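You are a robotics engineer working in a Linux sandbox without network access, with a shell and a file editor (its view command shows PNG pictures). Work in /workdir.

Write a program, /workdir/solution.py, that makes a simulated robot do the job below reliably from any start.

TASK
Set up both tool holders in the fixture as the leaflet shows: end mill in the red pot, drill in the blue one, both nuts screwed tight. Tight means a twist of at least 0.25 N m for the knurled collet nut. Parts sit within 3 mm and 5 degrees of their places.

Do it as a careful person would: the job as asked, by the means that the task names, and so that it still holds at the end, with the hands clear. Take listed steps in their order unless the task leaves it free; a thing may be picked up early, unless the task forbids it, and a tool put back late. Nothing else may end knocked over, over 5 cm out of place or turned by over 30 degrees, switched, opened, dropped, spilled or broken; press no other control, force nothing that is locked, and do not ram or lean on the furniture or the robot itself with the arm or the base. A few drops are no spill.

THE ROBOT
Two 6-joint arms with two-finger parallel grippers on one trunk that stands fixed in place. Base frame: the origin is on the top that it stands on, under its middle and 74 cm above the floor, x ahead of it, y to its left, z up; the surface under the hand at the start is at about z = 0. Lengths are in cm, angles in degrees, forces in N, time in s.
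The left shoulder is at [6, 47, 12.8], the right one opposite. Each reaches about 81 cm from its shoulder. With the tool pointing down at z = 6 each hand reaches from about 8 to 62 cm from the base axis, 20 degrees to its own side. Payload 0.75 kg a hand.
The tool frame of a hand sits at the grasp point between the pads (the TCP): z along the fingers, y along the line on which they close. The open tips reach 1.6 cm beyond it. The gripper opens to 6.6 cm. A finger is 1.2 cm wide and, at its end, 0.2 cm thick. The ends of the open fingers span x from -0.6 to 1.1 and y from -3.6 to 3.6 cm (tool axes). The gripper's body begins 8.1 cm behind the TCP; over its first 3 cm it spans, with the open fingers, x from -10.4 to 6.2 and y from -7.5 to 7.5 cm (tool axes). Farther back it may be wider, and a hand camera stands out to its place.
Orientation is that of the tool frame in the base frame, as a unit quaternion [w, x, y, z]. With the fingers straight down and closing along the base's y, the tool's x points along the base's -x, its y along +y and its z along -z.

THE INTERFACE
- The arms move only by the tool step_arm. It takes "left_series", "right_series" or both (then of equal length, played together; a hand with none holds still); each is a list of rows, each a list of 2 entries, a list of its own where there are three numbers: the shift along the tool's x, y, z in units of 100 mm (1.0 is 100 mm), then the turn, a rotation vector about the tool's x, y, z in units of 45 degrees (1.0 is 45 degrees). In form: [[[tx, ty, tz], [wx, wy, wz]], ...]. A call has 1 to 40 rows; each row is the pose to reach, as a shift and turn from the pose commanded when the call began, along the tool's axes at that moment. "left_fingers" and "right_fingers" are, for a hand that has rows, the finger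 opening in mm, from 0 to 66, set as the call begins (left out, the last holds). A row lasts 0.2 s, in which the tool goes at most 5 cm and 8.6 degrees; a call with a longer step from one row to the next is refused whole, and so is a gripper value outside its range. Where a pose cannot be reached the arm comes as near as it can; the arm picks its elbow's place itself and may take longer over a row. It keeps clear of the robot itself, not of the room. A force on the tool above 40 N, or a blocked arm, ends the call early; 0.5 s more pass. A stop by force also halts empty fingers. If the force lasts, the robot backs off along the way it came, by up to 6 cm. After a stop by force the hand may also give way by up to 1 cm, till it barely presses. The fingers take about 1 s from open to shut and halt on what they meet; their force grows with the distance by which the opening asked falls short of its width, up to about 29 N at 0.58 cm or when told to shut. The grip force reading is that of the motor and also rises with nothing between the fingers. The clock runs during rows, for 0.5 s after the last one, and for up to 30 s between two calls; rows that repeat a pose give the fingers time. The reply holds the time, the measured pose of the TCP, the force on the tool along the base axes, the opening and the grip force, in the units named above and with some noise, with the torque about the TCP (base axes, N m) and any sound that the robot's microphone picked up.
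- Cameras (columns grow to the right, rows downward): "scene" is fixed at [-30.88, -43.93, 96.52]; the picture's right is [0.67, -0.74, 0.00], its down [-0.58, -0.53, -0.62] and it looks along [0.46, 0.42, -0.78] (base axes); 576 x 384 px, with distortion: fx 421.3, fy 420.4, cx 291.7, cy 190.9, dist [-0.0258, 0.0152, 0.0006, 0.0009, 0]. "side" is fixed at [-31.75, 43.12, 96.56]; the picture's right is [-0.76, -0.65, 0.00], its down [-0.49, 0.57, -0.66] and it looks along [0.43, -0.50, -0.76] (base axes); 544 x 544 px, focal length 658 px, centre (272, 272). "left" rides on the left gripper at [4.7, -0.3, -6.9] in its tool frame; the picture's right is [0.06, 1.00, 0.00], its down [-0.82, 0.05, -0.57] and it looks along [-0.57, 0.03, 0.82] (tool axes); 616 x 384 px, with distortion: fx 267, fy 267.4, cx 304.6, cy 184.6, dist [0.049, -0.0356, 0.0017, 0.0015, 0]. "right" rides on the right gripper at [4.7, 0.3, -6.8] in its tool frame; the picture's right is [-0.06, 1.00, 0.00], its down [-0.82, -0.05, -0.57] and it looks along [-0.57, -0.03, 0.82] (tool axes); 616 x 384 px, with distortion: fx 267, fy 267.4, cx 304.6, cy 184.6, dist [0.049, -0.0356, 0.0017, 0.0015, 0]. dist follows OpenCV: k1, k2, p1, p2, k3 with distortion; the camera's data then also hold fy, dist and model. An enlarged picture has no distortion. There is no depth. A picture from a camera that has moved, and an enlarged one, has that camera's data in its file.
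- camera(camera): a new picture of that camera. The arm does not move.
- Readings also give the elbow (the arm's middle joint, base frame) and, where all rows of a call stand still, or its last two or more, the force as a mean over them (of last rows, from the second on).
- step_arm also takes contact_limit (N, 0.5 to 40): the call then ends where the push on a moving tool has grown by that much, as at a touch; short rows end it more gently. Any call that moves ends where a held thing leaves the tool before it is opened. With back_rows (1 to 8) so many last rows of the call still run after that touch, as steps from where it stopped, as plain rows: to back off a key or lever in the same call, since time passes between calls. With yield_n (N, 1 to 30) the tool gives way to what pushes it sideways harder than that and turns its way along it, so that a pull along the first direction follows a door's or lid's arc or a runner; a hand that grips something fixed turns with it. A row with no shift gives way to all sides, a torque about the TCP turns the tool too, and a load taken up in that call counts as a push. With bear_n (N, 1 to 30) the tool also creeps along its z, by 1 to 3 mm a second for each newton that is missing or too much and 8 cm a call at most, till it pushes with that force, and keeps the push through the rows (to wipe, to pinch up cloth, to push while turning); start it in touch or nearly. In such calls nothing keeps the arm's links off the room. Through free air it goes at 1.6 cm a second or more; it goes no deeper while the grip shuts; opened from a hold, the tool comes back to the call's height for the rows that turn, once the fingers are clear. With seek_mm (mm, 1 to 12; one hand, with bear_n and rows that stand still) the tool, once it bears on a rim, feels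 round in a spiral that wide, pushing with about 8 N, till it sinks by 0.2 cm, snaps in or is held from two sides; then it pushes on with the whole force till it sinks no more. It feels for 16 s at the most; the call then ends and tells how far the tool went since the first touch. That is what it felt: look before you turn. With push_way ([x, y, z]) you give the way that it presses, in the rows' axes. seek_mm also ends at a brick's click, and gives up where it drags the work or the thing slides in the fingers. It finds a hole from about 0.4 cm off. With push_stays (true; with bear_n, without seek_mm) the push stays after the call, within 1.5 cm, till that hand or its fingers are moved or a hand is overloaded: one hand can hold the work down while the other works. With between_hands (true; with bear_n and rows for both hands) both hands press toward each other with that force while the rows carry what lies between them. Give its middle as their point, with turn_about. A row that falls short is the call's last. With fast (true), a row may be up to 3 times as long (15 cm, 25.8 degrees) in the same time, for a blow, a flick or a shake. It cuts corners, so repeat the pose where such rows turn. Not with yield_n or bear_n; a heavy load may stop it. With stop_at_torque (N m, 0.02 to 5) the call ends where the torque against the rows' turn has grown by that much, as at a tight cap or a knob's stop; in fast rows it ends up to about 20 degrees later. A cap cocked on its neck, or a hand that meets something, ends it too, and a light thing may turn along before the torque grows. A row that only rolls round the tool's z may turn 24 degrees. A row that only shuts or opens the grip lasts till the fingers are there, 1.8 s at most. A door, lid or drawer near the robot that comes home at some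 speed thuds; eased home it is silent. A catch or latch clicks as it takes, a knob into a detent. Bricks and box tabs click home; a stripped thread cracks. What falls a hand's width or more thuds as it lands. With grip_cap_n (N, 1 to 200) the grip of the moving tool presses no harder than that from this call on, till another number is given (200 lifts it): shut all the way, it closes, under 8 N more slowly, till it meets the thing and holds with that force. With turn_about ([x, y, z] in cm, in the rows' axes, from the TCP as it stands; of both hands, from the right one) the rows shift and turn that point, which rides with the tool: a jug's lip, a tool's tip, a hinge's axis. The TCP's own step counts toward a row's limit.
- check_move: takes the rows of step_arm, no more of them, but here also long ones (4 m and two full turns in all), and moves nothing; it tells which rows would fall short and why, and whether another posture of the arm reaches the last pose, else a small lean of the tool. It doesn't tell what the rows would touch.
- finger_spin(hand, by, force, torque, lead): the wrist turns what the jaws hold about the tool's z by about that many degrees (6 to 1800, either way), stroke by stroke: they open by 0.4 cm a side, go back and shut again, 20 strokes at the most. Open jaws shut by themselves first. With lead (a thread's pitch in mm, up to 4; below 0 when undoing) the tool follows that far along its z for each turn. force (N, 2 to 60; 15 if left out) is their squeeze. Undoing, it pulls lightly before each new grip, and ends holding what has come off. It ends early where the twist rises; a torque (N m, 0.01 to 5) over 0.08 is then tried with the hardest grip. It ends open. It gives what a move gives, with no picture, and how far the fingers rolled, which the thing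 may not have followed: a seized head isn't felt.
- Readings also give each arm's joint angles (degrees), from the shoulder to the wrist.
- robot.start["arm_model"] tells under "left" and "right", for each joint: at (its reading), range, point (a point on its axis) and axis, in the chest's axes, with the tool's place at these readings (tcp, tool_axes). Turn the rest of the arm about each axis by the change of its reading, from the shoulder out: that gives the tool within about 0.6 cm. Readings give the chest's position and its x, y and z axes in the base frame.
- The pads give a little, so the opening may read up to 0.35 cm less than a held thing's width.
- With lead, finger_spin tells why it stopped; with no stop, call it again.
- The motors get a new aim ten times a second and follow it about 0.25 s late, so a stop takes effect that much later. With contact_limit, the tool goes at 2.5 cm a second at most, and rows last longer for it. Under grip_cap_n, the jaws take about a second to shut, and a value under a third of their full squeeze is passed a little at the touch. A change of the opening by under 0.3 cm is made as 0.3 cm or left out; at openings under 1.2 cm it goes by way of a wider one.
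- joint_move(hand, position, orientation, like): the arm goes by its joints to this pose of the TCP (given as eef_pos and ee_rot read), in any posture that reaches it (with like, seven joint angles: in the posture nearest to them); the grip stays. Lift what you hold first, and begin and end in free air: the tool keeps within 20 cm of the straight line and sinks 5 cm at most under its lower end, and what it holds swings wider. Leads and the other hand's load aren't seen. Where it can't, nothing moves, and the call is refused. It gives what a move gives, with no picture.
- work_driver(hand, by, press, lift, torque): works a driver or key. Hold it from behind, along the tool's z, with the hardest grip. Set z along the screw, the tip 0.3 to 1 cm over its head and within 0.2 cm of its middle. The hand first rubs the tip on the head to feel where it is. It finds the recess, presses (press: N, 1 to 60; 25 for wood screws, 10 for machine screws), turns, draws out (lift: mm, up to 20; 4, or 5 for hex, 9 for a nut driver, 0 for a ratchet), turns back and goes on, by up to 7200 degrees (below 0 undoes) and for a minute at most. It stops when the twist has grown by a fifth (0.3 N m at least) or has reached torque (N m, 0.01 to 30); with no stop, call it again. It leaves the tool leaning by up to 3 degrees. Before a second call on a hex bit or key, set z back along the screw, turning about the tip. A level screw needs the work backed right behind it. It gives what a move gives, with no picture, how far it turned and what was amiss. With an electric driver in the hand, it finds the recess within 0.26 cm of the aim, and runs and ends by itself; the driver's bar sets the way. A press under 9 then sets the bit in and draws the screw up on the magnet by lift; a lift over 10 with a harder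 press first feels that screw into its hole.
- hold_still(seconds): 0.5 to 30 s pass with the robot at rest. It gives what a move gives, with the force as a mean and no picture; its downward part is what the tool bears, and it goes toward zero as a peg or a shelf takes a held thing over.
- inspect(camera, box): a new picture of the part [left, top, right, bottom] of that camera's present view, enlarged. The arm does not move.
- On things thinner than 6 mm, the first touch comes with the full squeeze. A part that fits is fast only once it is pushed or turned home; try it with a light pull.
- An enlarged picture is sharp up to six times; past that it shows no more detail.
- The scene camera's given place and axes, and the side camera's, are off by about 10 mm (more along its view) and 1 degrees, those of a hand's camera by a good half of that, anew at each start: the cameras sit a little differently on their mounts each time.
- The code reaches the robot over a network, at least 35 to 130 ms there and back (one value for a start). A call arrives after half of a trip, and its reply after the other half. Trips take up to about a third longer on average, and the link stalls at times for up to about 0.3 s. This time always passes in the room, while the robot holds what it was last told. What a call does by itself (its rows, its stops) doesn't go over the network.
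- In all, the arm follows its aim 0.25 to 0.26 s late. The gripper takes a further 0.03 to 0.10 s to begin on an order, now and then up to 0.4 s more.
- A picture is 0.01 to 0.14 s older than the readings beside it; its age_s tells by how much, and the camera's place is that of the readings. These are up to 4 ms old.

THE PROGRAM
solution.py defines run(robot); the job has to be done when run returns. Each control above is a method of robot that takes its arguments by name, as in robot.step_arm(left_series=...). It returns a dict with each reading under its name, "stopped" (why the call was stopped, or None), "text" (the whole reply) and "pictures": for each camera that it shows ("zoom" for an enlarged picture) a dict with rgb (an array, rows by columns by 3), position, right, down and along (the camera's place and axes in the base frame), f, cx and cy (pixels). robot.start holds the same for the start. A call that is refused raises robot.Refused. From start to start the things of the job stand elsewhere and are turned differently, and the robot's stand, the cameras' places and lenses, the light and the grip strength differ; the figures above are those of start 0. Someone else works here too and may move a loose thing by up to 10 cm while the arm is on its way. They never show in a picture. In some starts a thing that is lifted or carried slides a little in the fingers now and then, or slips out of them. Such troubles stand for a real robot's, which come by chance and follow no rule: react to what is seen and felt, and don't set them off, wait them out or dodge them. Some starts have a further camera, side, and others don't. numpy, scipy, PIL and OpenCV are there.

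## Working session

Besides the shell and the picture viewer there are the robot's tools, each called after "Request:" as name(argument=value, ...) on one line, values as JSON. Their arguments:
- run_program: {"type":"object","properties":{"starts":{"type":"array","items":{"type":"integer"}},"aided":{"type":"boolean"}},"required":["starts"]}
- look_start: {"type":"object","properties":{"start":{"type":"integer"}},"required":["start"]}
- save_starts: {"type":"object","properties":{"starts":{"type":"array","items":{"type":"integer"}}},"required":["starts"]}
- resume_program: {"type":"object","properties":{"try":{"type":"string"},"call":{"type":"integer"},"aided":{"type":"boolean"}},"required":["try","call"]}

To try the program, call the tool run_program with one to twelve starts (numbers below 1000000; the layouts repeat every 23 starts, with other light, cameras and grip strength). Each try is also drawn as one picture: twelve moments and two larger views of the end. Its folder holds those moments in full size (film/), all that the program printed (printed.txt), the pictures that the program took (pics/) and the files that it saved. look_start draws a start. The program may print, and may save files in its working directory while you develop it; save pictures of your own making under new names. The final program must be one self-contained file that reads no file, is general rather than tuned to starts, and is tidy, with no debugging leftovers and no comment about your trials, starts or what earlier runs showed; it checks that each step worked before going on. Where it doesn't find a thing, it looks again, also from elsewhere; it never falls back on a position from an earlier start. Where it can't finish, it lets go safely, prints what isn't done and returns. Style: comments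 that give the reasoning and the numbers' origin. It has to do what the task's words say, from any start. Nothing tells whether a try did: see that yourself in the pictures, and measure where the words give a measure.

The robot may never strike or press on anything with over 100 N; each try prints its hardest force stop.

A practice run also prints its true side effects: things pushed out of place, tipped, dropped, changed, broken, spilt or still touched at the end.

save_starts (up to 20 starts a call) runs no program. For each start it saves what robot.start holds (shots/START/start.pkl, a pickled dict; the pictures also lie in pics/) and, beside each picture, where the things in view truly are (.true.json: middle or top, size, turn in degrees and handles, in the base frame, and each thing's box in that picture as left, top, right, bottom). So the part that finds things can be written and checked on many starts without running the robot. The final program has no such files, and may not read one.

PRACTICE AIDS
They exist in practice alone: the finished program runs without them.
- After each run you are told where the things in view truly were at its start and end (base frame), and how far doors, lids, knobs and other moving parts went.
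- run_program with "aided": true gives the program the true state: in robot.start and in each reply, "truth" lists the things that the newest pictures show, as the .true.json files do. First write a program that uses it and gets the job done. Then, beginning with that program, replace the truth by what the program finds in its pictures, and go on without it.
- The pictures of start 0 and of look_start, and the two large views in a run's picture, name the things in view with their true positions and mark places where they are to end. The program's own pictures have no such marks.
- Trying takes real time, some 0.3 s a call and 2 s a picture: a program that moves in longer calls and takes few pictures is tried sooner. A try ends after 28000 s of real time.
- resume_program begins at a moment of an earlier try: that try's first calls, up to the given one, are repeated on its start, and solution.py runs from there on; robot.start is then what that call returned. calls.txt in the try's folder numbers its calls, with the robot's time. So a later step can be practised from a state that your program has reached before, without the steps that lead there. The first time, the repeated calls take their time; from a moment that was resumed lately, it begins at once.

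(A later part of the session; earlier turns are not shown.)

```bash
cd /workdir; cat src/70_job*; cat dev/hooks2.py; cat dev/x_dev.py
```

```text
# ---------------------------------------------------------------------------------------------
# The job.
# ---------------------------------------------------------------------------------------------

# Heights of a part's lower end over the table when it is in place, and the highest at which it
# counts as put in: a holder may still rest on the keys, a nut on the start of its thread.
SEATS = {'holder': (1.9, 3.1), 'collet': (12.6, 12.95), 'cutter': (11.4, 12.0), 'nut': (13.8, 15.1)}
BY_NOSE, BY_KNURL = Hold(11.9, 3.2, 1.2, 0), Hold(1.0, 4.12, 0.9, 0, aside=0.0)
TIGHT = 0.4  # N m: the 0.25 that is asked for, and the wrist's friction, which the reading includes.


class Job(Hands):
    """done lists the parts that were seen to be in place, tight the nuts that were felt to be so."""

    def __init__(self, robot):
        super().__init__(robot)
        self.done, self.tight = [], []

    # -- checking -----------------------------------------------------------------------------

    def height(self, name):
        return self.things[name].T[2, 3]

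    def off_axis(self, name):
        return np.linalg.norm((self.things[name].middle - self.over_pot(name, 0)[:3, 3])[:2])

    def stands(self, name, highest):
        """Whether a part, as last seen, is upright on its pot's axis and no higher than that."""
        upright = angle_between(self.things[name].T[:3, 2], Z) < 9 * DEG
        return upright and self.off_axis(name) < 0.7 and self.height(name) < highest

    def inspect(self, name):
        """Look at a part's pot from two sides. True if the part is in it."""
        solid, (lowest, highest) = KINDS[name].solid, SEATS[name[1]]
        thing = self.things[name] = Thing(solid, self.over_pot(name, min(self.height(name), highest)))
        if solid is HOLDER:
            views = self.look_down_on(name)
        else:
            views = [self.look_over(self.use(self.right), name, (), 30 * DEG)]
            views.append(self.look_over(self.right, name, views, 30 * DEG))
        others = self.known(name)
        for view in views:
            view.place()
            view.expect([TABLE] + others)
        poses = np.array([self.over_pot(name, z) for z in np.arange(lowest - 0.3, highest + 2.5, 0.1)])
        spread = np.diag([0.15, 0.15, 0.1, 0.03, 0.03, 0.06])
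        guess, _ = polish(solid, poses[np.argsort(-rate(solid, poses, views, 5))[:4]], views, spread)
        # A holder's slots have few edges, so each turn is given a fit of its own.
        fits = [Fit(solid, T, views, others, spread, (4, 2, 2)) for T in guess @ turns_of(solid)]
        fit = max(fits, key=lambda fit: fit.count * (fit.support - 0.35))
        thing.T = fit.T
        # A holder is much of a colour with the pot behind it; the other parts stand out.
        coloured = solid is HOLDER or agreement(solid, fit.T, views, KINDS[name].mark) > 0.2
        return fit.support > 0.5 and coloured and self.stands(name, highest)

    def look_down_on(self, name):
        """Two pictures from above a pot, a quarter turn apart: one of them shows a holder's slot."""
        views, tools = [], self.turning_plan(name, BY_NOSE, np.arange(0, 360, 15) * DEG, 90 * DEG)[1]
        for tool in tools[[0, -1]]:
            self.travel(self.right, self.right.solve(tool @ pose(-HOVER * Z)), opening=WIDE_OPEN)
            views.append(self.look(self.right))
        return views

    # -- putting parts in ---------------------------------------------------------------------

    def lower_to(self, name, z, speed, most=0.9):
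        """Lower the held part till its foot is at z. Returns how far short of that it stops.

        Slack in the joints accounts for up to 0.6 cm. What lands on a rim stops shorter still,
        and the soft arm then presses with some 10 N a centimetre."""
        arm = self.grasp.arm
        short = self.lower(arm, (arm.tool @ self.held[name])[2, 3] - z, speed)
        if short > most:
            raise Stuck(f'the {describe(name)} did not go in')
        return short

    def insert(self, name):
        """Carry the held part over its pot, line it up, feel and see that it enters, and let go."""
        arm, way = self.grasp.arm, WAYS_IN[name[1]]
        q = self.posture(arm, name, self.grasp.hold, self.held[name])[0]
        if q is None:
            self.put_down(arm, name)
            raise Stuck(f'the {describe(name)} cannot be held over its pot like that')
        self.travel(arm, q, 15)
        self.line_up(arm, name, way.over, 0.25)
        if way.near < way.over:
            self.lower_to(name, way.near, 3)
            # A cutter has about a millimetre of play. After misses, the aim goes out on a spiral.
            aside = rotate(spin(Z, 2.4 * self.misses), 0.09 * np.sqrt(self.misses) * X)
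            self.line_up(arm, name, way.near, way.tolerance, aside)
        self.lower_to(name, way.entered, 2)
        if way.home < way.entered:
            self.lower_to(name, way.home, 3, 1.4)
        self.measure(arm, name)
        if not self.stands(name, way.home + 1.6):
            raise Stuck(f'the {describe(name)} has not gone in straight')
        self.let_go(arm)
        self.withdraw(arm)

    # -- turning ------------------------------------------------------------------------------

    def turning_plan(self, name, hold, ends, sweep):
        """Poses of the right hand, from above on a part in its pot, along a clockwise sweep that
        ends at the best of these angles to the keys; and before them the room that the arm has."""
        arm, plans = self.use(self.right), []
        others = [thing for key, thing in self.things.items() if key[0] != name[0]] + ROOM
        for end in ends:
            turns = spin(Z, end + np.linspace(sweep, 0, 14))
            tools = self.over_pot(name, self.height(name)) @ turns @ inverse(grip_for(hold, 0))
            qs = arm.solve(np.concatenate([[tools[0] @ pose(-HOVER * Z)], tools]))
            if np.isfinite(qs).all() and np.abs(np.diff(qs, axis=0)).max() < 40 * DEG:
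                room = arm.clearance(qs, others, hold.width + 1.4).min()
                plans.append((np.abs(qs[:, 5]).max() - 3 * min(room, 1.5), room, tools))
        if not plans:
            raise Stuck(f'the right hand cannot turn the {describe(name)}')
        return min(plans, key=lambda plan: plan[0])[1:]

    def reach_round(self, name, hold, tool):
        """Bring the right hand's open fingers down round a part in its pot."""
        arm, fixture = self.right, self.things['fixture'].T
        self.grasp = Grasp(arm, hold, grip_for(hold, 0), hold.width + 1.4)
        self.travel(arm, arm.solve(tool @ pose(-HOVER * Z)), opening=self.grasp.opening)
        if not self.look(arm).anchored:
            raise Unanchored('the fixture is not to be seen where it was')
        if np.abs(self.things['fixture'].T - fixture).max() > 0.1:
            raise Stuck('the fixture has moved')
        self.move(arm, arm.line(tool), 5, free=False)
        if arm.settle(pad(hold), place(tool, pad(hold)), 0.08) > 0.3:
            raise Stuck(f'the fingers did not get down to the {describe(name)}')

    def seat_holder(self, name):
        """Lift a holder off the keys, turn its slots over them and set it down.

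        The slots have 1 mm of play, the taper on the keys 2.5 mm: merely twisted, a holder catches
        on one key and wedges. So the pads close across the slots and centre it."""
        arm, thing = self.right, self.things[name]
        off = wrap(heading((inverse(self.over_pot(name, 0)) @ thing.T)[:3, 0]), np.pi)
        tools = self.turning_plan(name, BY_NOSE, (0, np.pi), off)[1]
        self.reach_round(name, BY_NOSE, tools[0])
        self.grip(self.grasp, name)
        self.move(arm, arm.solve(pose(0.7 * Z) @ np.concatenate([tools[:1], tools])), 5, free=False)
        view = self.look(arm)
        hinge = view.tool @ pose(pad(BY_NOSE))
        spread = freedom(HOLDER, thing.T, hinge, np.array([0.15, 0.03, 0.15, 0.01, 3 * DEG, 3 * DEG]))
        T = Fit(HOLDER, thing.T, [view], self.known(name), spread).T
        self.held[name] = inverse(view.tool) @ T
        arm.nudge(np.eye(6)[5] * wrap(heading((inverse(self.over_pot(name, 0)) @ T)[:3, 0]), np.pi))
        self.lower_to(name, 3.1, 2)
        slots = 7.3  # Their lower end, over the holder's foot.
        arm.settle(place(self.held[name], slots * Z), self.over_pot(name, 3.1 + slots)[:3, 3], 0.04, 0.05)
        # If it lands on the keys after all, small twists to and fro find the slots.
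        if self.lower_to(name, SEATS['holder'][0] - 0.1, 2, np.inf) > 0.5:
            for turn in (5, -10, 13, -16, 8):
                arm.roll(turn * DEG, 2 * DEG)
                if (arm.tool @ self.held[name])[2, 3] < 2.2:
                    break
        thing.T = arm.tool @ self.held[name]
        self.let_go(arm)
        self.withdraw(arm)

    def tighten(self, name):
        """Screw a nut down, stroke by stroke. Its thread is 7 mm long, with a pitch of 1.5 mm.

        A stop on torque acts 0.3 s late and the fixture is loose, so the strokes are slow."""
        arm = self.right
        for sweep in np.array([234, 180, 130, 80]) * DEG:
            room, tools = self.turning_plan(name, BY_KNURL, np.arange(0, 360, 15) * DEG, sweep)
            if room > 0.8:
                break
        self.reach_round(name, BY_KNURL, tools[0])
        start = arm.q[5]
        for _ in range(int(7 * 2 * np.pi / sweep)):
            arm.fingers(0, 14)
            if abs(arm.opening - BY_KNURL.width) > 0.25:
                raise Stuck(f'the fingers missed the {describe(name)}')
            arm.roll(sweep, 6.5 * DEG, stop_at_torque=0.15)
            if arm.reply['stopped'] and self.twist_home(arm):
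                self.tight.append(name)
                break
            arm.roll(start - arm.q[5], wait=3, opening=self.grasp.opening)
            if arm.settle(pad(BY_KNURL), place(tools[0], pad(BY_KNURL)), 0.12) > 0.4:
                raise Stuck(f'the hand has strayed from the {describe(name)}')
        arm.fingers(self.grasp.opening)
        self.withdraw(arm)
        if name not in self.tight:
            raise Stuck(f'the {describe(name)} does not get tight')

    def twist_home(self, arm):
        """With the hardest grip, turn on a degree at a time. True once the twist is enough."""
        arm.fingers(0)
        return any(arm.roll(1 * DEG) > TIGHT for _ in range(12))

    # -- keeping on ---------------------------------------------------------------------------

    def get_clear(self):
        """Lift what is held away from all else, and see how it sits; or take empty fingers away."""
        arm = self.active
        for name in list(self.held):
            arm.fingers(0)
            T = self.things[name].T = arm.tool @ self.held[name]
            skin = place(T, KINDS[name].solid.creases[:, :3])
            if min(thing.gap(skin).min() for thing in self.known(name) + [TABLE]) < 1.2:
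                path = self.lift_path(self.grasp._replace(grip=self.held[name]), name, T)
                if arm.opening > 0.5 * self.grasp.hold.width and path is not None:
                    self.move(arm, path, 5, free=False)
            self.measure(arm, name)
        if self.grasp and not self.held and arm.clearance(arm.q[None], self.known())[0] < 1.5:
            arm.fingers(max(self.grasp.opening, arm.opening))
            self.withdraw(arm)

    def recover(self, name, trouble):
        """After a step has failed, get clear and look again at whatever is in doubt."""
        self.get_clear()
        if isinstance(trouble, Unanchored):
            views = []
            while len(views) < 3 and not any(view.anchored for view in views):
                views.append(self.look_at_fixture(self.active, views))
        if self.held and self.misses >= (10 if name[1] == 'cutter' else 4):
            self.put_down(self.active, name)
        if not self.held and (name not in self.things or self.off_axis(name) > 4):
            self.find(name)

    def advance(self, name):
        """Take the next step with a part."""
        if name not in self.things:
            return self.find(name)
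        if name in self.held:
            return self.insert(name)
        if self.off_axis(name) < 4:
            if not self.inspect(name):
                self.find(name)
            elif name[1] == 'holder' and self.height(name) > 2.2:
                return self.seat_holder(name)
            elif name[1] == 'nut' and name not in self.tight:
                return self.tighten(name)
            else:
                return self.done.append(name)
        return self.fetch(name)

    def install(self, name):
        """Keep on with a part till it is seen to be in place, or seems beyond saving."""
        self.failures, trouble = 0, None
        for _ in range(24):
            try:
                if trouble:
                    self.recover(name, trouble)
                self.advance(name)
                trouble = None
            except Stuck as error:
                print(error)
                trouble, self.failures, self.misses = error, self.failures + (not self.held), self.misses + 1
            if name in self.done or isinstance(trouble, Lost) or self.failures > 6:
                break
        self.free_hand()

    def free_hand(self):
        """Put down what is still held."""
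        for _ in range(3):
            with suppress(Stuck):
                self.get_clear()
                for name in list(self.held):
                    self.put_down(self.active, name)
                return

    def survey(self):
        """Calibrate both arms, and find everything before anything is touched."""
        for arm in (self.right, self.left):
            self.get_bearings(self.use(arm))
        parts = [(colour, part) for part in ('collet', 'cutter', 'nut') for colour in POT_X]
        for name in ['leaflet', 'stand', ('red', 'holder'), ('blue', 'holder'), 'board'] + parts:
            with suppress(Stuck):
                self.find(name)

    def assemble(self):
        """The leaflet's steps in their order. The left arm reaches the farther pot first, while
        the nearer one is still empty. The holders are alike, so the handier one goes first."""
        colours = sorted(POT_X, key=lambda colour: -np.linalg.norm(
            (self.over_pot((colour,), 0) - self.left.shoulder)[:3, 3]))
        first, second = ((colour, 'holder') for colour in colours)
        if first in self.things and second in self.things and self.choose(first, self.things[first].T, True) is None:
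            self.things[first], self.things[second] = self.things[second], self.things[first]
        for part in SEATS:
            for colour in colours:
                if not self.held:
                    self.install((colour, part))
            colours = [colour for colour in colours if (colour, part) in self.done]


def run(robot):
    job = Job(robot)
    try:
        job.survey()
        job.assemble()
    except (Stuck, robot.Refused) as trouble:
        print(trouble)
    with suppress(robot.Refused):
        job.free_hand()
        for arm in (job.right, job.left):
            with suppress(Stuck):
                job.park(arm)
    missing = [describe(name) for name in product(POT_X, SEATS) if name not in job.done]
    print('Not done: ' + ', '.join(missing) if missing else 'Both tool holders are set up.')
def _P(T): return f'{T[:3,3]} tilt {angle_between(T[:3,2],Z)/DEG:.1f}'
def _trace(cls, name, show):
    f = getattr(cls, name)
    def g(s, *a, **k):
        r = f(s, *a, **k)
        try: log(name, show(s, r, *a, **k))
        except Exception as e: log(name, 'show failed', repr(e))
        return r
    setattr(cls, name, g)
def _grip(g): return f'foot {g[:3,3]} slant {np.arctan2(-g[0,2],-g[2,2])/DEG:.1f} side {np.arcsin(g[1,2])/DEG:.1f}'
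_trace(Hands, 'choose', lambda s, g, n, T, d: f'{n} {d} ' + ('None' if g is None else f'{g.arm.side} {tuple(g.hold)[:3]} open {g.opening:.1f} {_grip(g.grip)}'))
_trace(Hands, 'confirm', lambda s, r, v, n: f"{r} {_P(s.things[n].T)} {_STATE['fit']} {_truth_near(s, n)}")
_trace(Hands, 'measure', lambda s, r, a, n, *x: f"{_grip(s.held[n])} | {_P(s.things[n].T)} {'MOVED' if s.grasp.grip is s.held[n] else ''} w {a.opening} {_truth_near(s, n)}")
_trace(Hands, 'lower', lambda s, r, a, by, *x: f"{by:.2f} short {r:.2f} tcp {a.tool[:3,3]} F {a.reply[a.side+'_ft_force']}")
_trace(Arm, 'settle', lambda a, r, p, t, *x: f"{r:.2f} miss {t-place(a.tool,p)} n {_STATE.pop('nudges',0)}")
_trace(Arm, 'nudge', lambda a, r, by: (_STATE.update(nudges=_STATE.get('nudges',0)+1), f'  go by {by/DEG} way {a.way} tcp {a.tool[:3,3]}')[1])
_trace(Bench, 'shift_fixture', lambda s, r, T: f"{T[:2,3]} {heading(T[:3,0])/DEG:.1f} TRUE {truth_of('fixture')}")
_trace(Bench, 'find', lambda s, r, n: f"{n} {s.things[n].middle} {_P(s.things[n].T)}")
_trace(Hands, 'put_down', lambda s, r, a, n: f"{n} {_P(s.things[n].T)}")
_trace(Job, 'turning_plan', lambda s, r, n, h, e, sw: f"room {r[0]:.1f} sweep {sw/DEG:.0f}")
_trace(Arm, 'fingers', lambda a, r, *x: f"{np.round(x,1)} -> {a.opening} {a.squeeze} z {a.tool[2,3]:.2f}")
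def _word(n): return {'holder': 'holder', 'collet': n[0] + ' collet', 'cutter': {'red': 'mill', 'blue': 'drill'}[n[0]], 'nut': 'nut'}[n[1]]
def _truth_near(s, n):
    c = truth_of(_word(n))
    if not c: return ''
    t = min(c, key=lambda t: np.linalg.norm(t[0] - s.things[n].middle))
    return f"TRUE d {t[0] - s.things[n].middle} tilt {t[1]}"
def _truth_in(s, n):
    tr = _STATE['views'][-1]['truth']
    if not tr: return ''
    fx = [t for t in tr if 'fixture' in t['name']]; c = [t for t in tr if _word(n) in t['name']]
    if not c or not fx: return 'not in truth'
    p = s.over_pot(n, 0)[:3, 3]
    t = min(c, key=lambda t: np.linalg.norm(np.array(t['centre'][:2]) - p[:2]))
    return f"TRUE foot {t['centre'][2] - KINDS[n].solid.middle[2]:.1f} off {np.linalg.norm(np.array(t['centre'][:2]) - p[:2]):.1f} tilt {t['tilt']} yaw {wrap(t['yaw'] - fx[0]['yaw'], 180):.0f} fix {fx[0]['centre'][:2]} {fx[0]['yaw']}"
_agree = agreement
def agreement(*a):
    _STATE['agree'] = _agree(*a); return _STATE['agree']
def _insp(s, r, n):
    T = inverse(s.over_pot(n, 0)) @ s.things[n].T
    return f"{n} {r} {_P(T)} yaw {wrap(heading(T[:3,0]),np.pi)/DEG:.0f} {_STATE['fit']} ag {_STATE.pop('agree', 9):.2f} {_truth_in(s, n)}"
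_trace(Job, 'inspect', _insp)
def _rolled(a, r, an, *x, **k):
    t = ''
    if _STATE.get('roll_truth') and an > 0:
        reply = a.reply; a.robot.camera(camera='scene'); p = a.tool[:3, 3]
        t = [(x['centre'], x['tilt'], x['yaw']) for x in _STATE['last_truth'] or () if 'fixture' in x['name'] or 'nut' in x['name'] and np.linalg.norm(x['centre'] - p) < 4]
    return f"{an/DEG:.0f} twist {r:.2f} lag {(a.aim[5]-a.q[5])/DEG:.1f} tcp {a.tool[:3,3]} roll {a.q[5]/DEG:.1f} w {a.opening} {a.squeeze} F {np.array(a.reply[a.side+'_ft_force']).round()} {t}"
_trace(Arm, 'roll', _rolled)
def print(*a):
    log('PRINT', *a)
    if _STATE.get('echo') or str(a[0])[:4] in ('Not ', 'Both'): _print(*a)
_follow = Arm.follow
def _arm_follow(s, path, speed=20.0, free=True, **k):
    r = _follow(s, path, speed, free, **k); e = s.tool[:3, 3] - s.tool_at(np.asarray(path)[-1], s.load)[:3, 3]
    log('  go', s.side[0], 'v', speed, 'tcp', s.tool[:3, 3], 'err', e, 'dq', (s.q - np.asarray(path)[-1]) / DEG, 'F', np.array(s.reply[s.side + '_ft_force']).round(), 'M', s.reply[s.side + '_moment'][2])
    return r
Arm.follow = _arm_follow
def _after(cls, name):
    f = getattr(cls, name)
    def g(s, *a, **k):
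        r = f(s, *a, **k); _STATE['views'][-1]['after'] = _snap(s); _STATE['views'][-1]['held'] = dict(s.held); return r
    setattr(cls, name, g)
for _n in ('confirm', 'measure', 'inspect'): _after(Job, _n)
def checkpoint(b, label):
    arms = {a.side: {k: v for k, v in a.__dict__.items() if k not in ('robot', 'first_view')} for a in (b.left, b.right)}
    for d in arms.values(): d['reply'] = {k: v for k, v in d['reply'].items() if k != 'pictures'}
    _pk.dump(dict(arms=arms, things=_snap(b), held=b.held, n=_STATE['n'], active=b.active.side, first={r['side']: r for r in _STATE['views'][:2]},
                  grasp=b.grasp and b.grasp._replace(arm=b.grasp.arm.side)._asdict() | dict(hold=tuple(b.grasp.hold))), open(f'cp_{label}.pkl', 'wb'))
    log('CHECKPOINT', label, 'call', _STATE['n'])
def restore(robot, run, label):
    C = _pk.load(open(f'/workdir/runs/{run}/cp_{label}.pkl', 'rb'))
    pics = {k: dict(r['meta'], rgb=cv2.imdecode(r['png'], 1)) for k, r in C['first'].items()}
    robot.start = dict(robot.start, pictures=pics); b = Job(robot); _STATE['n'] = C['n']
    for a in (b.left, b.right): a.__dict__.update(C['arms'][a.side]); a.first_view.__dict__.pop('cover', None)
    b.things = {k: Thing(FIXTURE if k == 'fixture' else KINDS[k].solid, T) for k, T in C['things'].items()}
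    b.held, b.active = C['held'], getattr(b, C['active'])
    if C['grasp']: g = C['grasp']; b.grasp = Grasp(getattr(b, g['arm']), Hold(*g['hold']), g['grip'], g['opening'])
    return b
def truth_of(word):
    return [(np.array(t['centre']), t['tilt'], t['yaw']) for t in _STATE['views'][-1]['truth'] or () if word in t['name']]
_install = Job.install
def _job_install(s, n):
    checkpoint(s, n[0] + '_' + n[1]); _install(s, n)
Job.install = _job_install
_STATE.update(limit=1700, roll_truth=True)
```

```bash
cd /workdir; cat dev/hooks.py; cat dev/ed.py; cat dev/util.py; cat dev/lg.sh; cat build.py
```

```text
# ===== dev hooks (not in the final program) =====
import pickle as _pk, time as _tm, traceback as _tb
np.set_printoptions(precision=2, suppress=True, linewidth=200)
_LOG = open('log.txt', 'w')
_STATE = dict(t=0.0, n=0, views=[], calls=[], truth={}, bench=None, npic=0)
import builtins; _print = builtins.print
def log(*a):
    _print(f"[{_STATE['n']:3d} {_STATE['t']:6.1f} c{_tm.process_time():5.0f}]", *a, file=_LOG, flush=True)
class _Spy:
    def __init__(s, r):
        s.r = r; s.start = r.start; s.Refused = r.Refused; s.note(r.start)
    def note(s, r):
        _STATE['t'] = r.get('time', _STATE['t'])
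        _STATE['last_truth'] = r.get('truth')
    def __getattr__(s, name):
        def call(**kw):
            r = getattr(s.r, name)(**kw); _STATE['n'] += 1; s.note(r)
            _STATE['calls'].append((name, kw, {k: v for k, v in r.items() if k != 'pictures'}))
            extra = [l for l in r['text'].split('\n') if any(w in l for w in ('leant', 'out of reach', 'sound', 'heard', 'thud', 'click', 'crack'))]
            if r.get('stopped') or extra: log('!!', name, r.get('stopped'), extra)
            if _STATE['t'] > _STATE.get('limit', 1500): raise TimeoutError('dev limit')
            return r
        return call
_vinit = View.__init__
def _view_init(s, picture, arm):
    _vinit(s, picture, arm); s.anchored = False
    s.rec = dict(n=_STATE['n'], side=arm.side, q=arm.q, opening=arm.opening, load=arm.load, meta={k: v for k, v in picture.items() if k != 'rgb'},
                 png=cv2.imencode('.jpg', picture['rgb'], [1, 98, cv2.IMWRITE_JPEG_SAMPLING_FACTOR, cv2.IMWRITE_JPEG_SAMPLING_FACTOR_444])[1], truth=_STATE.get('last_truth'))
    _STATE['views'].append(s.rec)
View.__init__ = _view_init
_vplace = View.place
def _snap(b):
    return {k: t.T.copy() for k, t in b.things.items()}
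_look = Bench.look
def _bench_look(s, arm, *a, **k):
    v = _look(s, arm, *a, **k)
    v.rec.update(terms=arm.terms.copy(), seat=arm.seat, mount=arm.mount, things=_snap(s), anchored=v.anchored, table=arm.table_colour)
    log('look', len(_STATE['views']) - 1, arm.side, 'tcp', v.tool[:3, 3], 'q', (arm.q / DEG).round(), 'anch', v.anchored, _STATE.get('fit'))
    return v
Bench.look = _bench_look
_finit = Fit.__init__
def _fit_init(s, solid, guess, *a, **k):
    _finit(s, solid, guess, *a, **k)
    _STATE['fit'] = (round(float(s.support), 2), s.count, round(float(np.linalg.norm(place(s.T, solid.middle) - place(guess, solid.middle))), 2))
Fit.__init__ = _fit_init
_binit = Bench.__init__
def _bench_init(s, robot):
    _STATE['bench'] = s; _binit(s, robot)
Bench.__init__ = _bench_init
def _save():
    b = _STATE['bench']
    _pk.dump(dict(views=_STATE['views'], calls=_STATE['calls'], things=_snap(b), arms={a.side: dict(terms=a.terms, seat=a.seat, mount=a.mount, table=a.table_colour, sightings=a.sightings) for a in (b.left, b.right)}), open('rec.pkl', 'wb'))
def wrap_run(f):
    def run(robot):
        try: f(_Spy(robot))
        except Exception:
            log(_tb.format_exc()); _print(_tb.format_exc()[-120:])
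        finally: _save()
    return run
_spot = Bench.spot
def _bench_spot(s, name, *a):
    _STATE['fit'] = None; T, sure = _spot(s, name, *a)
    log('spot', name, sure, None if T is None else (place(T, KINDS[name].solid.middle), round(angle_between(T[:3, 2], Z) / DEG)), _STATE.get('fit'))
    return T, sure
Bench.spot = _bench_spot
if 'run' in globals(): run = wrap_run(run)
def _path(p): return '/workdir/'+p if '/' in p else f'/workdir/src/{p}.py'
def edit(p,*pairs):
    p=_path(p); s=open(p).read()
    for a,b in zip(pairs[::2],pairs[1::2]):
        assert s.count(a)==1,(s.count(a),a)
        s=s.replace(a,b)
    open(p,'w').write(s)
def between(p,a,b,new):
    p=_path(p); s=open(p).read(); i=s.index(a); j=s.index(b,i) if b else len(s)
    open(p,'w').write(s[:i]+new+s[j:])
import sys,time,pickle,glob,json,os; sys.path[:0]=['/workdir/dev','/workdir']
import sol; from sol import *
from mont import mont
np.set_printoptions(precision=2,suppress=True,linewidth=190)
def pic(path):
    j=json.load(open(path[:-4]+'.json')); j['rgb']=cv2.imread(path)[...,::-1]; return j
def draw(v,items,scale=1.5,others=None,text=''):
    im=cv2.resize((255*(v.rgb[...,::-1]/255.)**0.7).astype(np.uint8),None,fx=scale,fy=scale,interpolation=cv2.INTER_CUBIC)
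    for k,(solid,T) in enumerate(items):
        rows=solid.outline(place(inverse(T),v.eye)); W=place(T,rows[:,:3]); L=place(inverse(v.T),W); ok=v.shows(L)
        for s2,T2 in items:
            if T2 is not T: ok[ok]=~Thing(s2,T2).hides(v.eye,W[ok])
        for u in (v.project(L[ok])+.5)*scale-.5: cv2.circle(im,tuple((u*16).round().astype(int).tolist()),12,[(0,255,255),(255,0,255),(255,255,0),(0,128,255)][k%4],-1,cv2.LINE_AA,4)
    cv2.putText(im,text,(4,16),0,.55,(255,255,255),1,cv2.LINE_AA)
    return im
class Stub:
    def __init__(s,start): s.start=start
    def camera(s,camera): return dict(pictures={camera:s.next})
def start_of(run):
    return pickle.load(open('/workdir/shots/%d/start.pkl'%int(run.split('start')[1]),'rb'))
def load(run):
    """views of a dev run, with the calibration that the run ended with"""
    R=pickle.load(open(f'/workdir/runs/{run}/rec.pkl','rb')); V=[]; b=None
    for r in R['views']:
        p=dict(r['meta']); p['rgb']=cv2.imdecode(r['png'],1); r['pic']=p
    st=dict([c[2] for c in R['calls'] if 'left_joint angles' in c[2]][0]); st['pictures']={r['side']:r['pic'] for r in R['views'][:2]}
    b=Bench(Stub(st))
    for a in (b.left,b.right):
        A=R['arms'][a.side]; a.terms,a.seat,a.mount,a.table_colour,a.sightings=A['terms'],A['seat'],A['mount'],A['table'],A['sightings']
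    return b,R
def view(b,r,then=False):
    a=getattr(b,r['side']); a.q,a.opening,a.load=r['q'],r['opening'],r['load']
    if then and 'terms' in r: a.terms,a.mount,a.seat=r['terms'],r['mount'],r['seat']
    v=View(r['pic'],a); v.rec=r; return v
def state(run,k,cls=None,back=14):
    """the bench as it was just after view k"""
    b,R=load(run); h=(cls or Hands)(b.left.robot); h.left,h.right=b.left,b.right
    for r in R['views'][2:k+1]:
        a=getattr(h,r['side'])
        if 'terms' in r: a.terms,a.mount,a.seat=r['terms'],r['mount'],r['seat']
        a.q,a.opening,a.load=r['q'],r['opening'],r['load']
    r=R['views'][k]
    h.things={n:Thing(FIXTURE if n=='fixture' else KINDS[n].solid,T) for n,T in r['things'].items()}
    h.views=[view(h,x) for x in R['views'][max(2,k+1-back):k+1]]
    for a in (h.left,h.right): a.first_view.place()
    return h,R
def show(run,ks,names=None,scale=1.0,cols=2,crop=None,nxt=0):
    """views ks of a run, with the things as known just after (nxt=1: as known at the next look)"""
    b,R=load(run); ims=[]
    for k in ks:
        r=R['views'][k]; v=view(b,r,True); Ts=r.get('after',r['things'])
        items=[(FIXTURE if n=='fixture' else KINDS[n].solid,T) for n,T in Ts.items() if names is None and not isinstance(n,str) or names and (n in names or n[1] in names)]
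        im=draw(v,items,scale,text=f'{run} {k}')
        if crop: im=im[int(crop[1]*scale):int(crop[3]*scale),int(crop[0]*scale):int(crop[2]*scale)]
        ims.append(im)
    ims+=[ims[0]*0]*(-len(ims)%cols)
    return np.vstack([np.hstack(ims[i:i+cols]) for i in range(0,len(ims),cols)])
#!/bin/bash
# lg.sh RUN [pattern-to-drop]
grep -v -E "${2:-  go |\] look |\] spot }" /workdir/runs/$1/log.txt | sed -E 's/ c +[0-9]+\]/]/; s/  +/ /g; s/\[ /[/g; s/\(.red., .(\w+).\)/R\1/; s/\(.blue., .(\w+).\)/B\1/' | cut -c1-${3:-170}
import sys,glob
src='\n\n'.join(open(f).read().rstrip('\n')+'\n' for f in sorted(glob.glob('/workdir/src/*.py')))
open('/workdir/dev/sol.py','w').write(src)
extra=sys.argv[1:] 
if extra==['lib']: sys.exit()
if extra!=['final']:
    for f in ['dev/hooks.py','dev/hooks2.py']+extra: src+='\n\n'+open('/workdir/'+f).read()
open('/workdir/solution.py','w').write(src)
print(len(src.splitlines()),'lines')
```

```bash
cd /workdir; cat dev/t41.py; cat dev/t45.py; cat dev/t46.py; ls runs | tail -20; ls dev
```

```text
# unchanged test on consecutive in-hand pictures
from util import *
import re
def structure(v):
    g=np.log(v.smooth.mean(-1)+10)
    gx,gy=(cv2.Sobel(g,cv2.CV_32F,*o)/8 for o in ((1,0),(0,1)))
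    n=gx*gx+gy*gy+0.02**2
    return np.dstack([(gx*gx-gy*gy)/n,2*gx*gy/n])
def shift(v0,v1,solid,local):
    th=Thing(solid,local); d=v1.as_map(th.cast(np.zeros(3),v1.rays)[0])
    m=cv2.resize(((d<v1.cover)&(v1.cover>99)|(d<v1.cover-0.5)).astype(np.float32),tuple(v1.size),interpolation=0)
    a,b=structure(v0)*m[...,None],structure(v1)*m[...,None]
    R=12
    s=cv2.matchTemplate(np.pad(b,((R,R),(3,3),(0,0))),a,cv2.TM_CCORR)/np.sqrt((a*a).sum()*(b*b).sum())
    k=np.unravel_index(s.argmax(),s.shape)
    far=np.abs(np.arange(-R,R+1))>=3
    return k[0]-R,k[1]-3,s[R,3],s.max(),s[far].max()
for run in sys.argv[1:]:
    if not os.path.exists(f'/workdir/runs/{run}/rec.pkl'): continue
    b,R=load(run); ns={int(m.group(1)):m.group(2) for m in re.finditer(r'\[ *(\d+) [^\]]*\] measure (.*)',open(f'/workdir/runs/{run}/log.txt').read())}
    prev=None; cnt=0
    for k,r in enumerate(R['views']):
        if k<2: continue
        if r['n'] in ns and r.get('held'):
            nm=list(r['held'])[0]; v=view(b,r,True)
            if prev and prev[0]==nm and abs(prev[1].opening-v.opening)<0.3 and cnt<14:
                out=shift(prev[1],v,KINDS[nm].solid,inverse(v.arm.mount)@prev[2])
                g0,g1=prev[2],r['held'][nm]; mid=KINDS[nm].solid.middle
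                print(run[-7:],r['n'],nm[0][0]+nm[1],'shift %d %d  zero %.2f max %.2f far %.2f'%out,'| est moved %.2f %.1f'%(np.linalg.norm(place(g1,mid)-place(g0,mid)),angle_between(g0[:3,2],g1[:3,2])/DEG),'MOVED' if 'MOVED' in ns[r['n']] else '')
                cnt+=1
            if not prev or prev[0]!=nm: cnt=0
            prev=(nm,v,r['held'][nm])
        elif 'after' in r and not r.get('held'): prev=None
# replay of spot on the survey pictures: all candidates against the truth
from util import *
import re
def word(n): return {'holder':'holder','collet':n[0]+' collet','cutter':{'red':'mill','blue':'drill'}[n[0]],'nut':'nut'}[n[1]]
for run in sys.argv[1:]:
    b,R=load(run); s=int(run.split('start')[1])
    tr={}
    for f in glob.glob(f'/workdir/shots/{s}/pics/*.true.json'):
        t=json.load(open(f)); t=t if isinstance(t,list) else t['things']
        for x in t: tr[x['name'],tuple(x['centre'])]=x
    txt=open(f'/workdir/runs/{run}/log.txt').read(); m=re.search(r'\[ *(\d+) [^\]]*\] (choose|CHECK)',txt); n=int(m.group(1)) if m else 40
    K=min(max(i for i,r in enumerate(R['views']) if r['n']<=n),15)
    h,R=state(run,K,Job); h.things={k:t for k,t in h.things.items() if isinstance(k,str)}
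    fx=[x for x in tr.values() if 'fixture' in x['name']][0]; off=np.r_[np.array(fx['centre'][:2])-h.things['fixture'].T[:2,3],0]
    out=[]; t0=time.time()
    for name in [(c,p) for p in ('holder','collet','cutter','nut') for c in POT_X]:
        T,sure=h.spot(name,KINDS[name].home)
        if T is None: out.append(name[0][0]+name[1][:3]+' -'); continue
        mid=place(T,KINDS[name].solid.middle)+off
        x=min([x for x in tr.values() if word(name) in x['name']],key=lambda x:np.linalg.norm(x['centre']-mid))
        out.append(f"{name[0][0]}{name[1][:3]} {'S' if sure else '?'} {np.linalg.norm(x['centre']-mid):.1f} {abs(angle_between(T[:3,2],Z)/DEG-x['tilt']):.0f}")
        if sure: h.things[name]=Thing(KINDS[name].solid,T)
    print(run,K,' | '.join(out),'%.0fs'%(time.time()-t0),flush=True)
from util import *
run,K=sys.argv[1],int(sys.argv[2])
h,R=state(run,K,Job); h.things={k:t for k,t in h.things.items() if isinstance(k,str)}
name=('red','holder'); solid=HOLDER; views=h.views; others=h.known(name)
for v in views: v.place(); v.expect([TABLE]+others)
for T in h.candidates(name,views,None,KINDS[name].home):
    mid=place(T,solid.middle); sc,ps=map(np.array,zip(*[v.witness(solid,T) for v in views]))
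    d=np.array([np.linalg.norm(v.eye-mid) for v in views]); vo=np.flatnonzero((sc>.25)&(d<32+2*solid.radius))
    fs=[Fit(solid,ps[k],[views[k]],others,LOOSE/2) for k in vo]
    print(mid,angle_between(T[:3,2],Z)/DEG,sc,d.round(),'share %.2f'%agreement(solid,ps,views,None),[(round(f.support,2),f.count) for f in fs])
017_start13
018_start13
019_start13
020_start13
021_start13
022_start13
023_start13
024_start13
025_start0
025_start1
025_start10
025_start11
025_start2
025_start3
025_start4
025_start5
025_start6
025_start7
025_start8
025_start9
data.py
e1.py
ed.py
fake.py
hooks.py
hooks2.py
inhand.pkl
lead.py
lg.sh
nud.py
scenes.py
shape.py
sol.py
t0.py
t1.py
t10.py
t11.py
t12.py
t13.py
t14.py
t15.py
t16.py
t17.py
t18.py
t19.py
t2.py
t20.py
t21.py
t22.py
t23.py
t24.py
t25.py
t26.py
t27.py
t28.py
t29.py
t3.py
t30.py
t31.py
t32.py
t33.py
t34.py
t4.py
t40.py
t41.py
t42.py
t43.py
t44.py
t45.py
t46.py
t5.py
t6.py
t7.py
t8.py
t9.py
things_010_start0.pkl
things_010_start11.pkl
things_010_start14.pkl
things_010_start15.pkl
things_010_start19.pkl
things_010_start3.pkl
things_010_start4.pkl
things_010_start6.pkl
things_010_start7.pkl
things_010_start8.pkl
util.py
x_all.py
x_dev.py
x_hold.py
x_nut.py
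x_survey.py
x_turn.py
x_zoom.py
```

```bash
cd /workdir; cat dev/t42.py
```

```text
from util import *
import re
for run in sys.argv[1:]:
    txt=open(f'/workdir/runs/{run}/log.txt').read()
    b,R=load(run)
    for m in re.finditer(r"\[ *(\d+) [^\]]*\] inspect \('(\w+)', '(\w+)'\)",txt):
        n,col,part=int(m.group(1)),m.group(2),m.group(3)
        if part=='holder': continue
        k=[i for i,r in enumerate(R['views']) if r['n']==n][0]
        h=Job(b.left.robot); h.things={a:Thing(FIXTURE if a=='fixture' else KINDS[a].solid,T) for a,T in R['views'][k]['after'].items()}
        views=[view(b,R['views'][j],True) for j in (k-1,k)]
        out=[]
        order=['collet','cutter','nut']
        names=[(col,part)]+[(c,p) for c in POT_X for p in order if (c,p) not in h.things or h.off_axis((c,p))>4]
        for name in names[:4]:
            solid,(lo,hi)=KINDS[name].solid,SEATS[name[1]]
            others=h.known(name)
            for v in views: v.place(); v.expect([TABLE]+others)
            poses=np.array([h.over_pot(name,z) for z in np.arange(lo-.3,hi+2.5,.1)]); spread=np.diag([0.15, 0.15, 0.1, 0.03, 0.03, 0.06])
            g,sc=polish(solid, poses[np.argsort(-rate(solid, poses, views, 5))[:4]], views, spread)
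            f=Fit(solid,g,views,others,spread,(4,2,2))
            out.append(f"{name[0][0]}{name[1][:3]} s{f.support:.2f} a{agreement(solid,f.T,views,KINDS[name].mark):5.2f} r{sc:5.2f} z{f.T[2,3]:.1f}")
        print(run[-6:],' | '.join(out))
```

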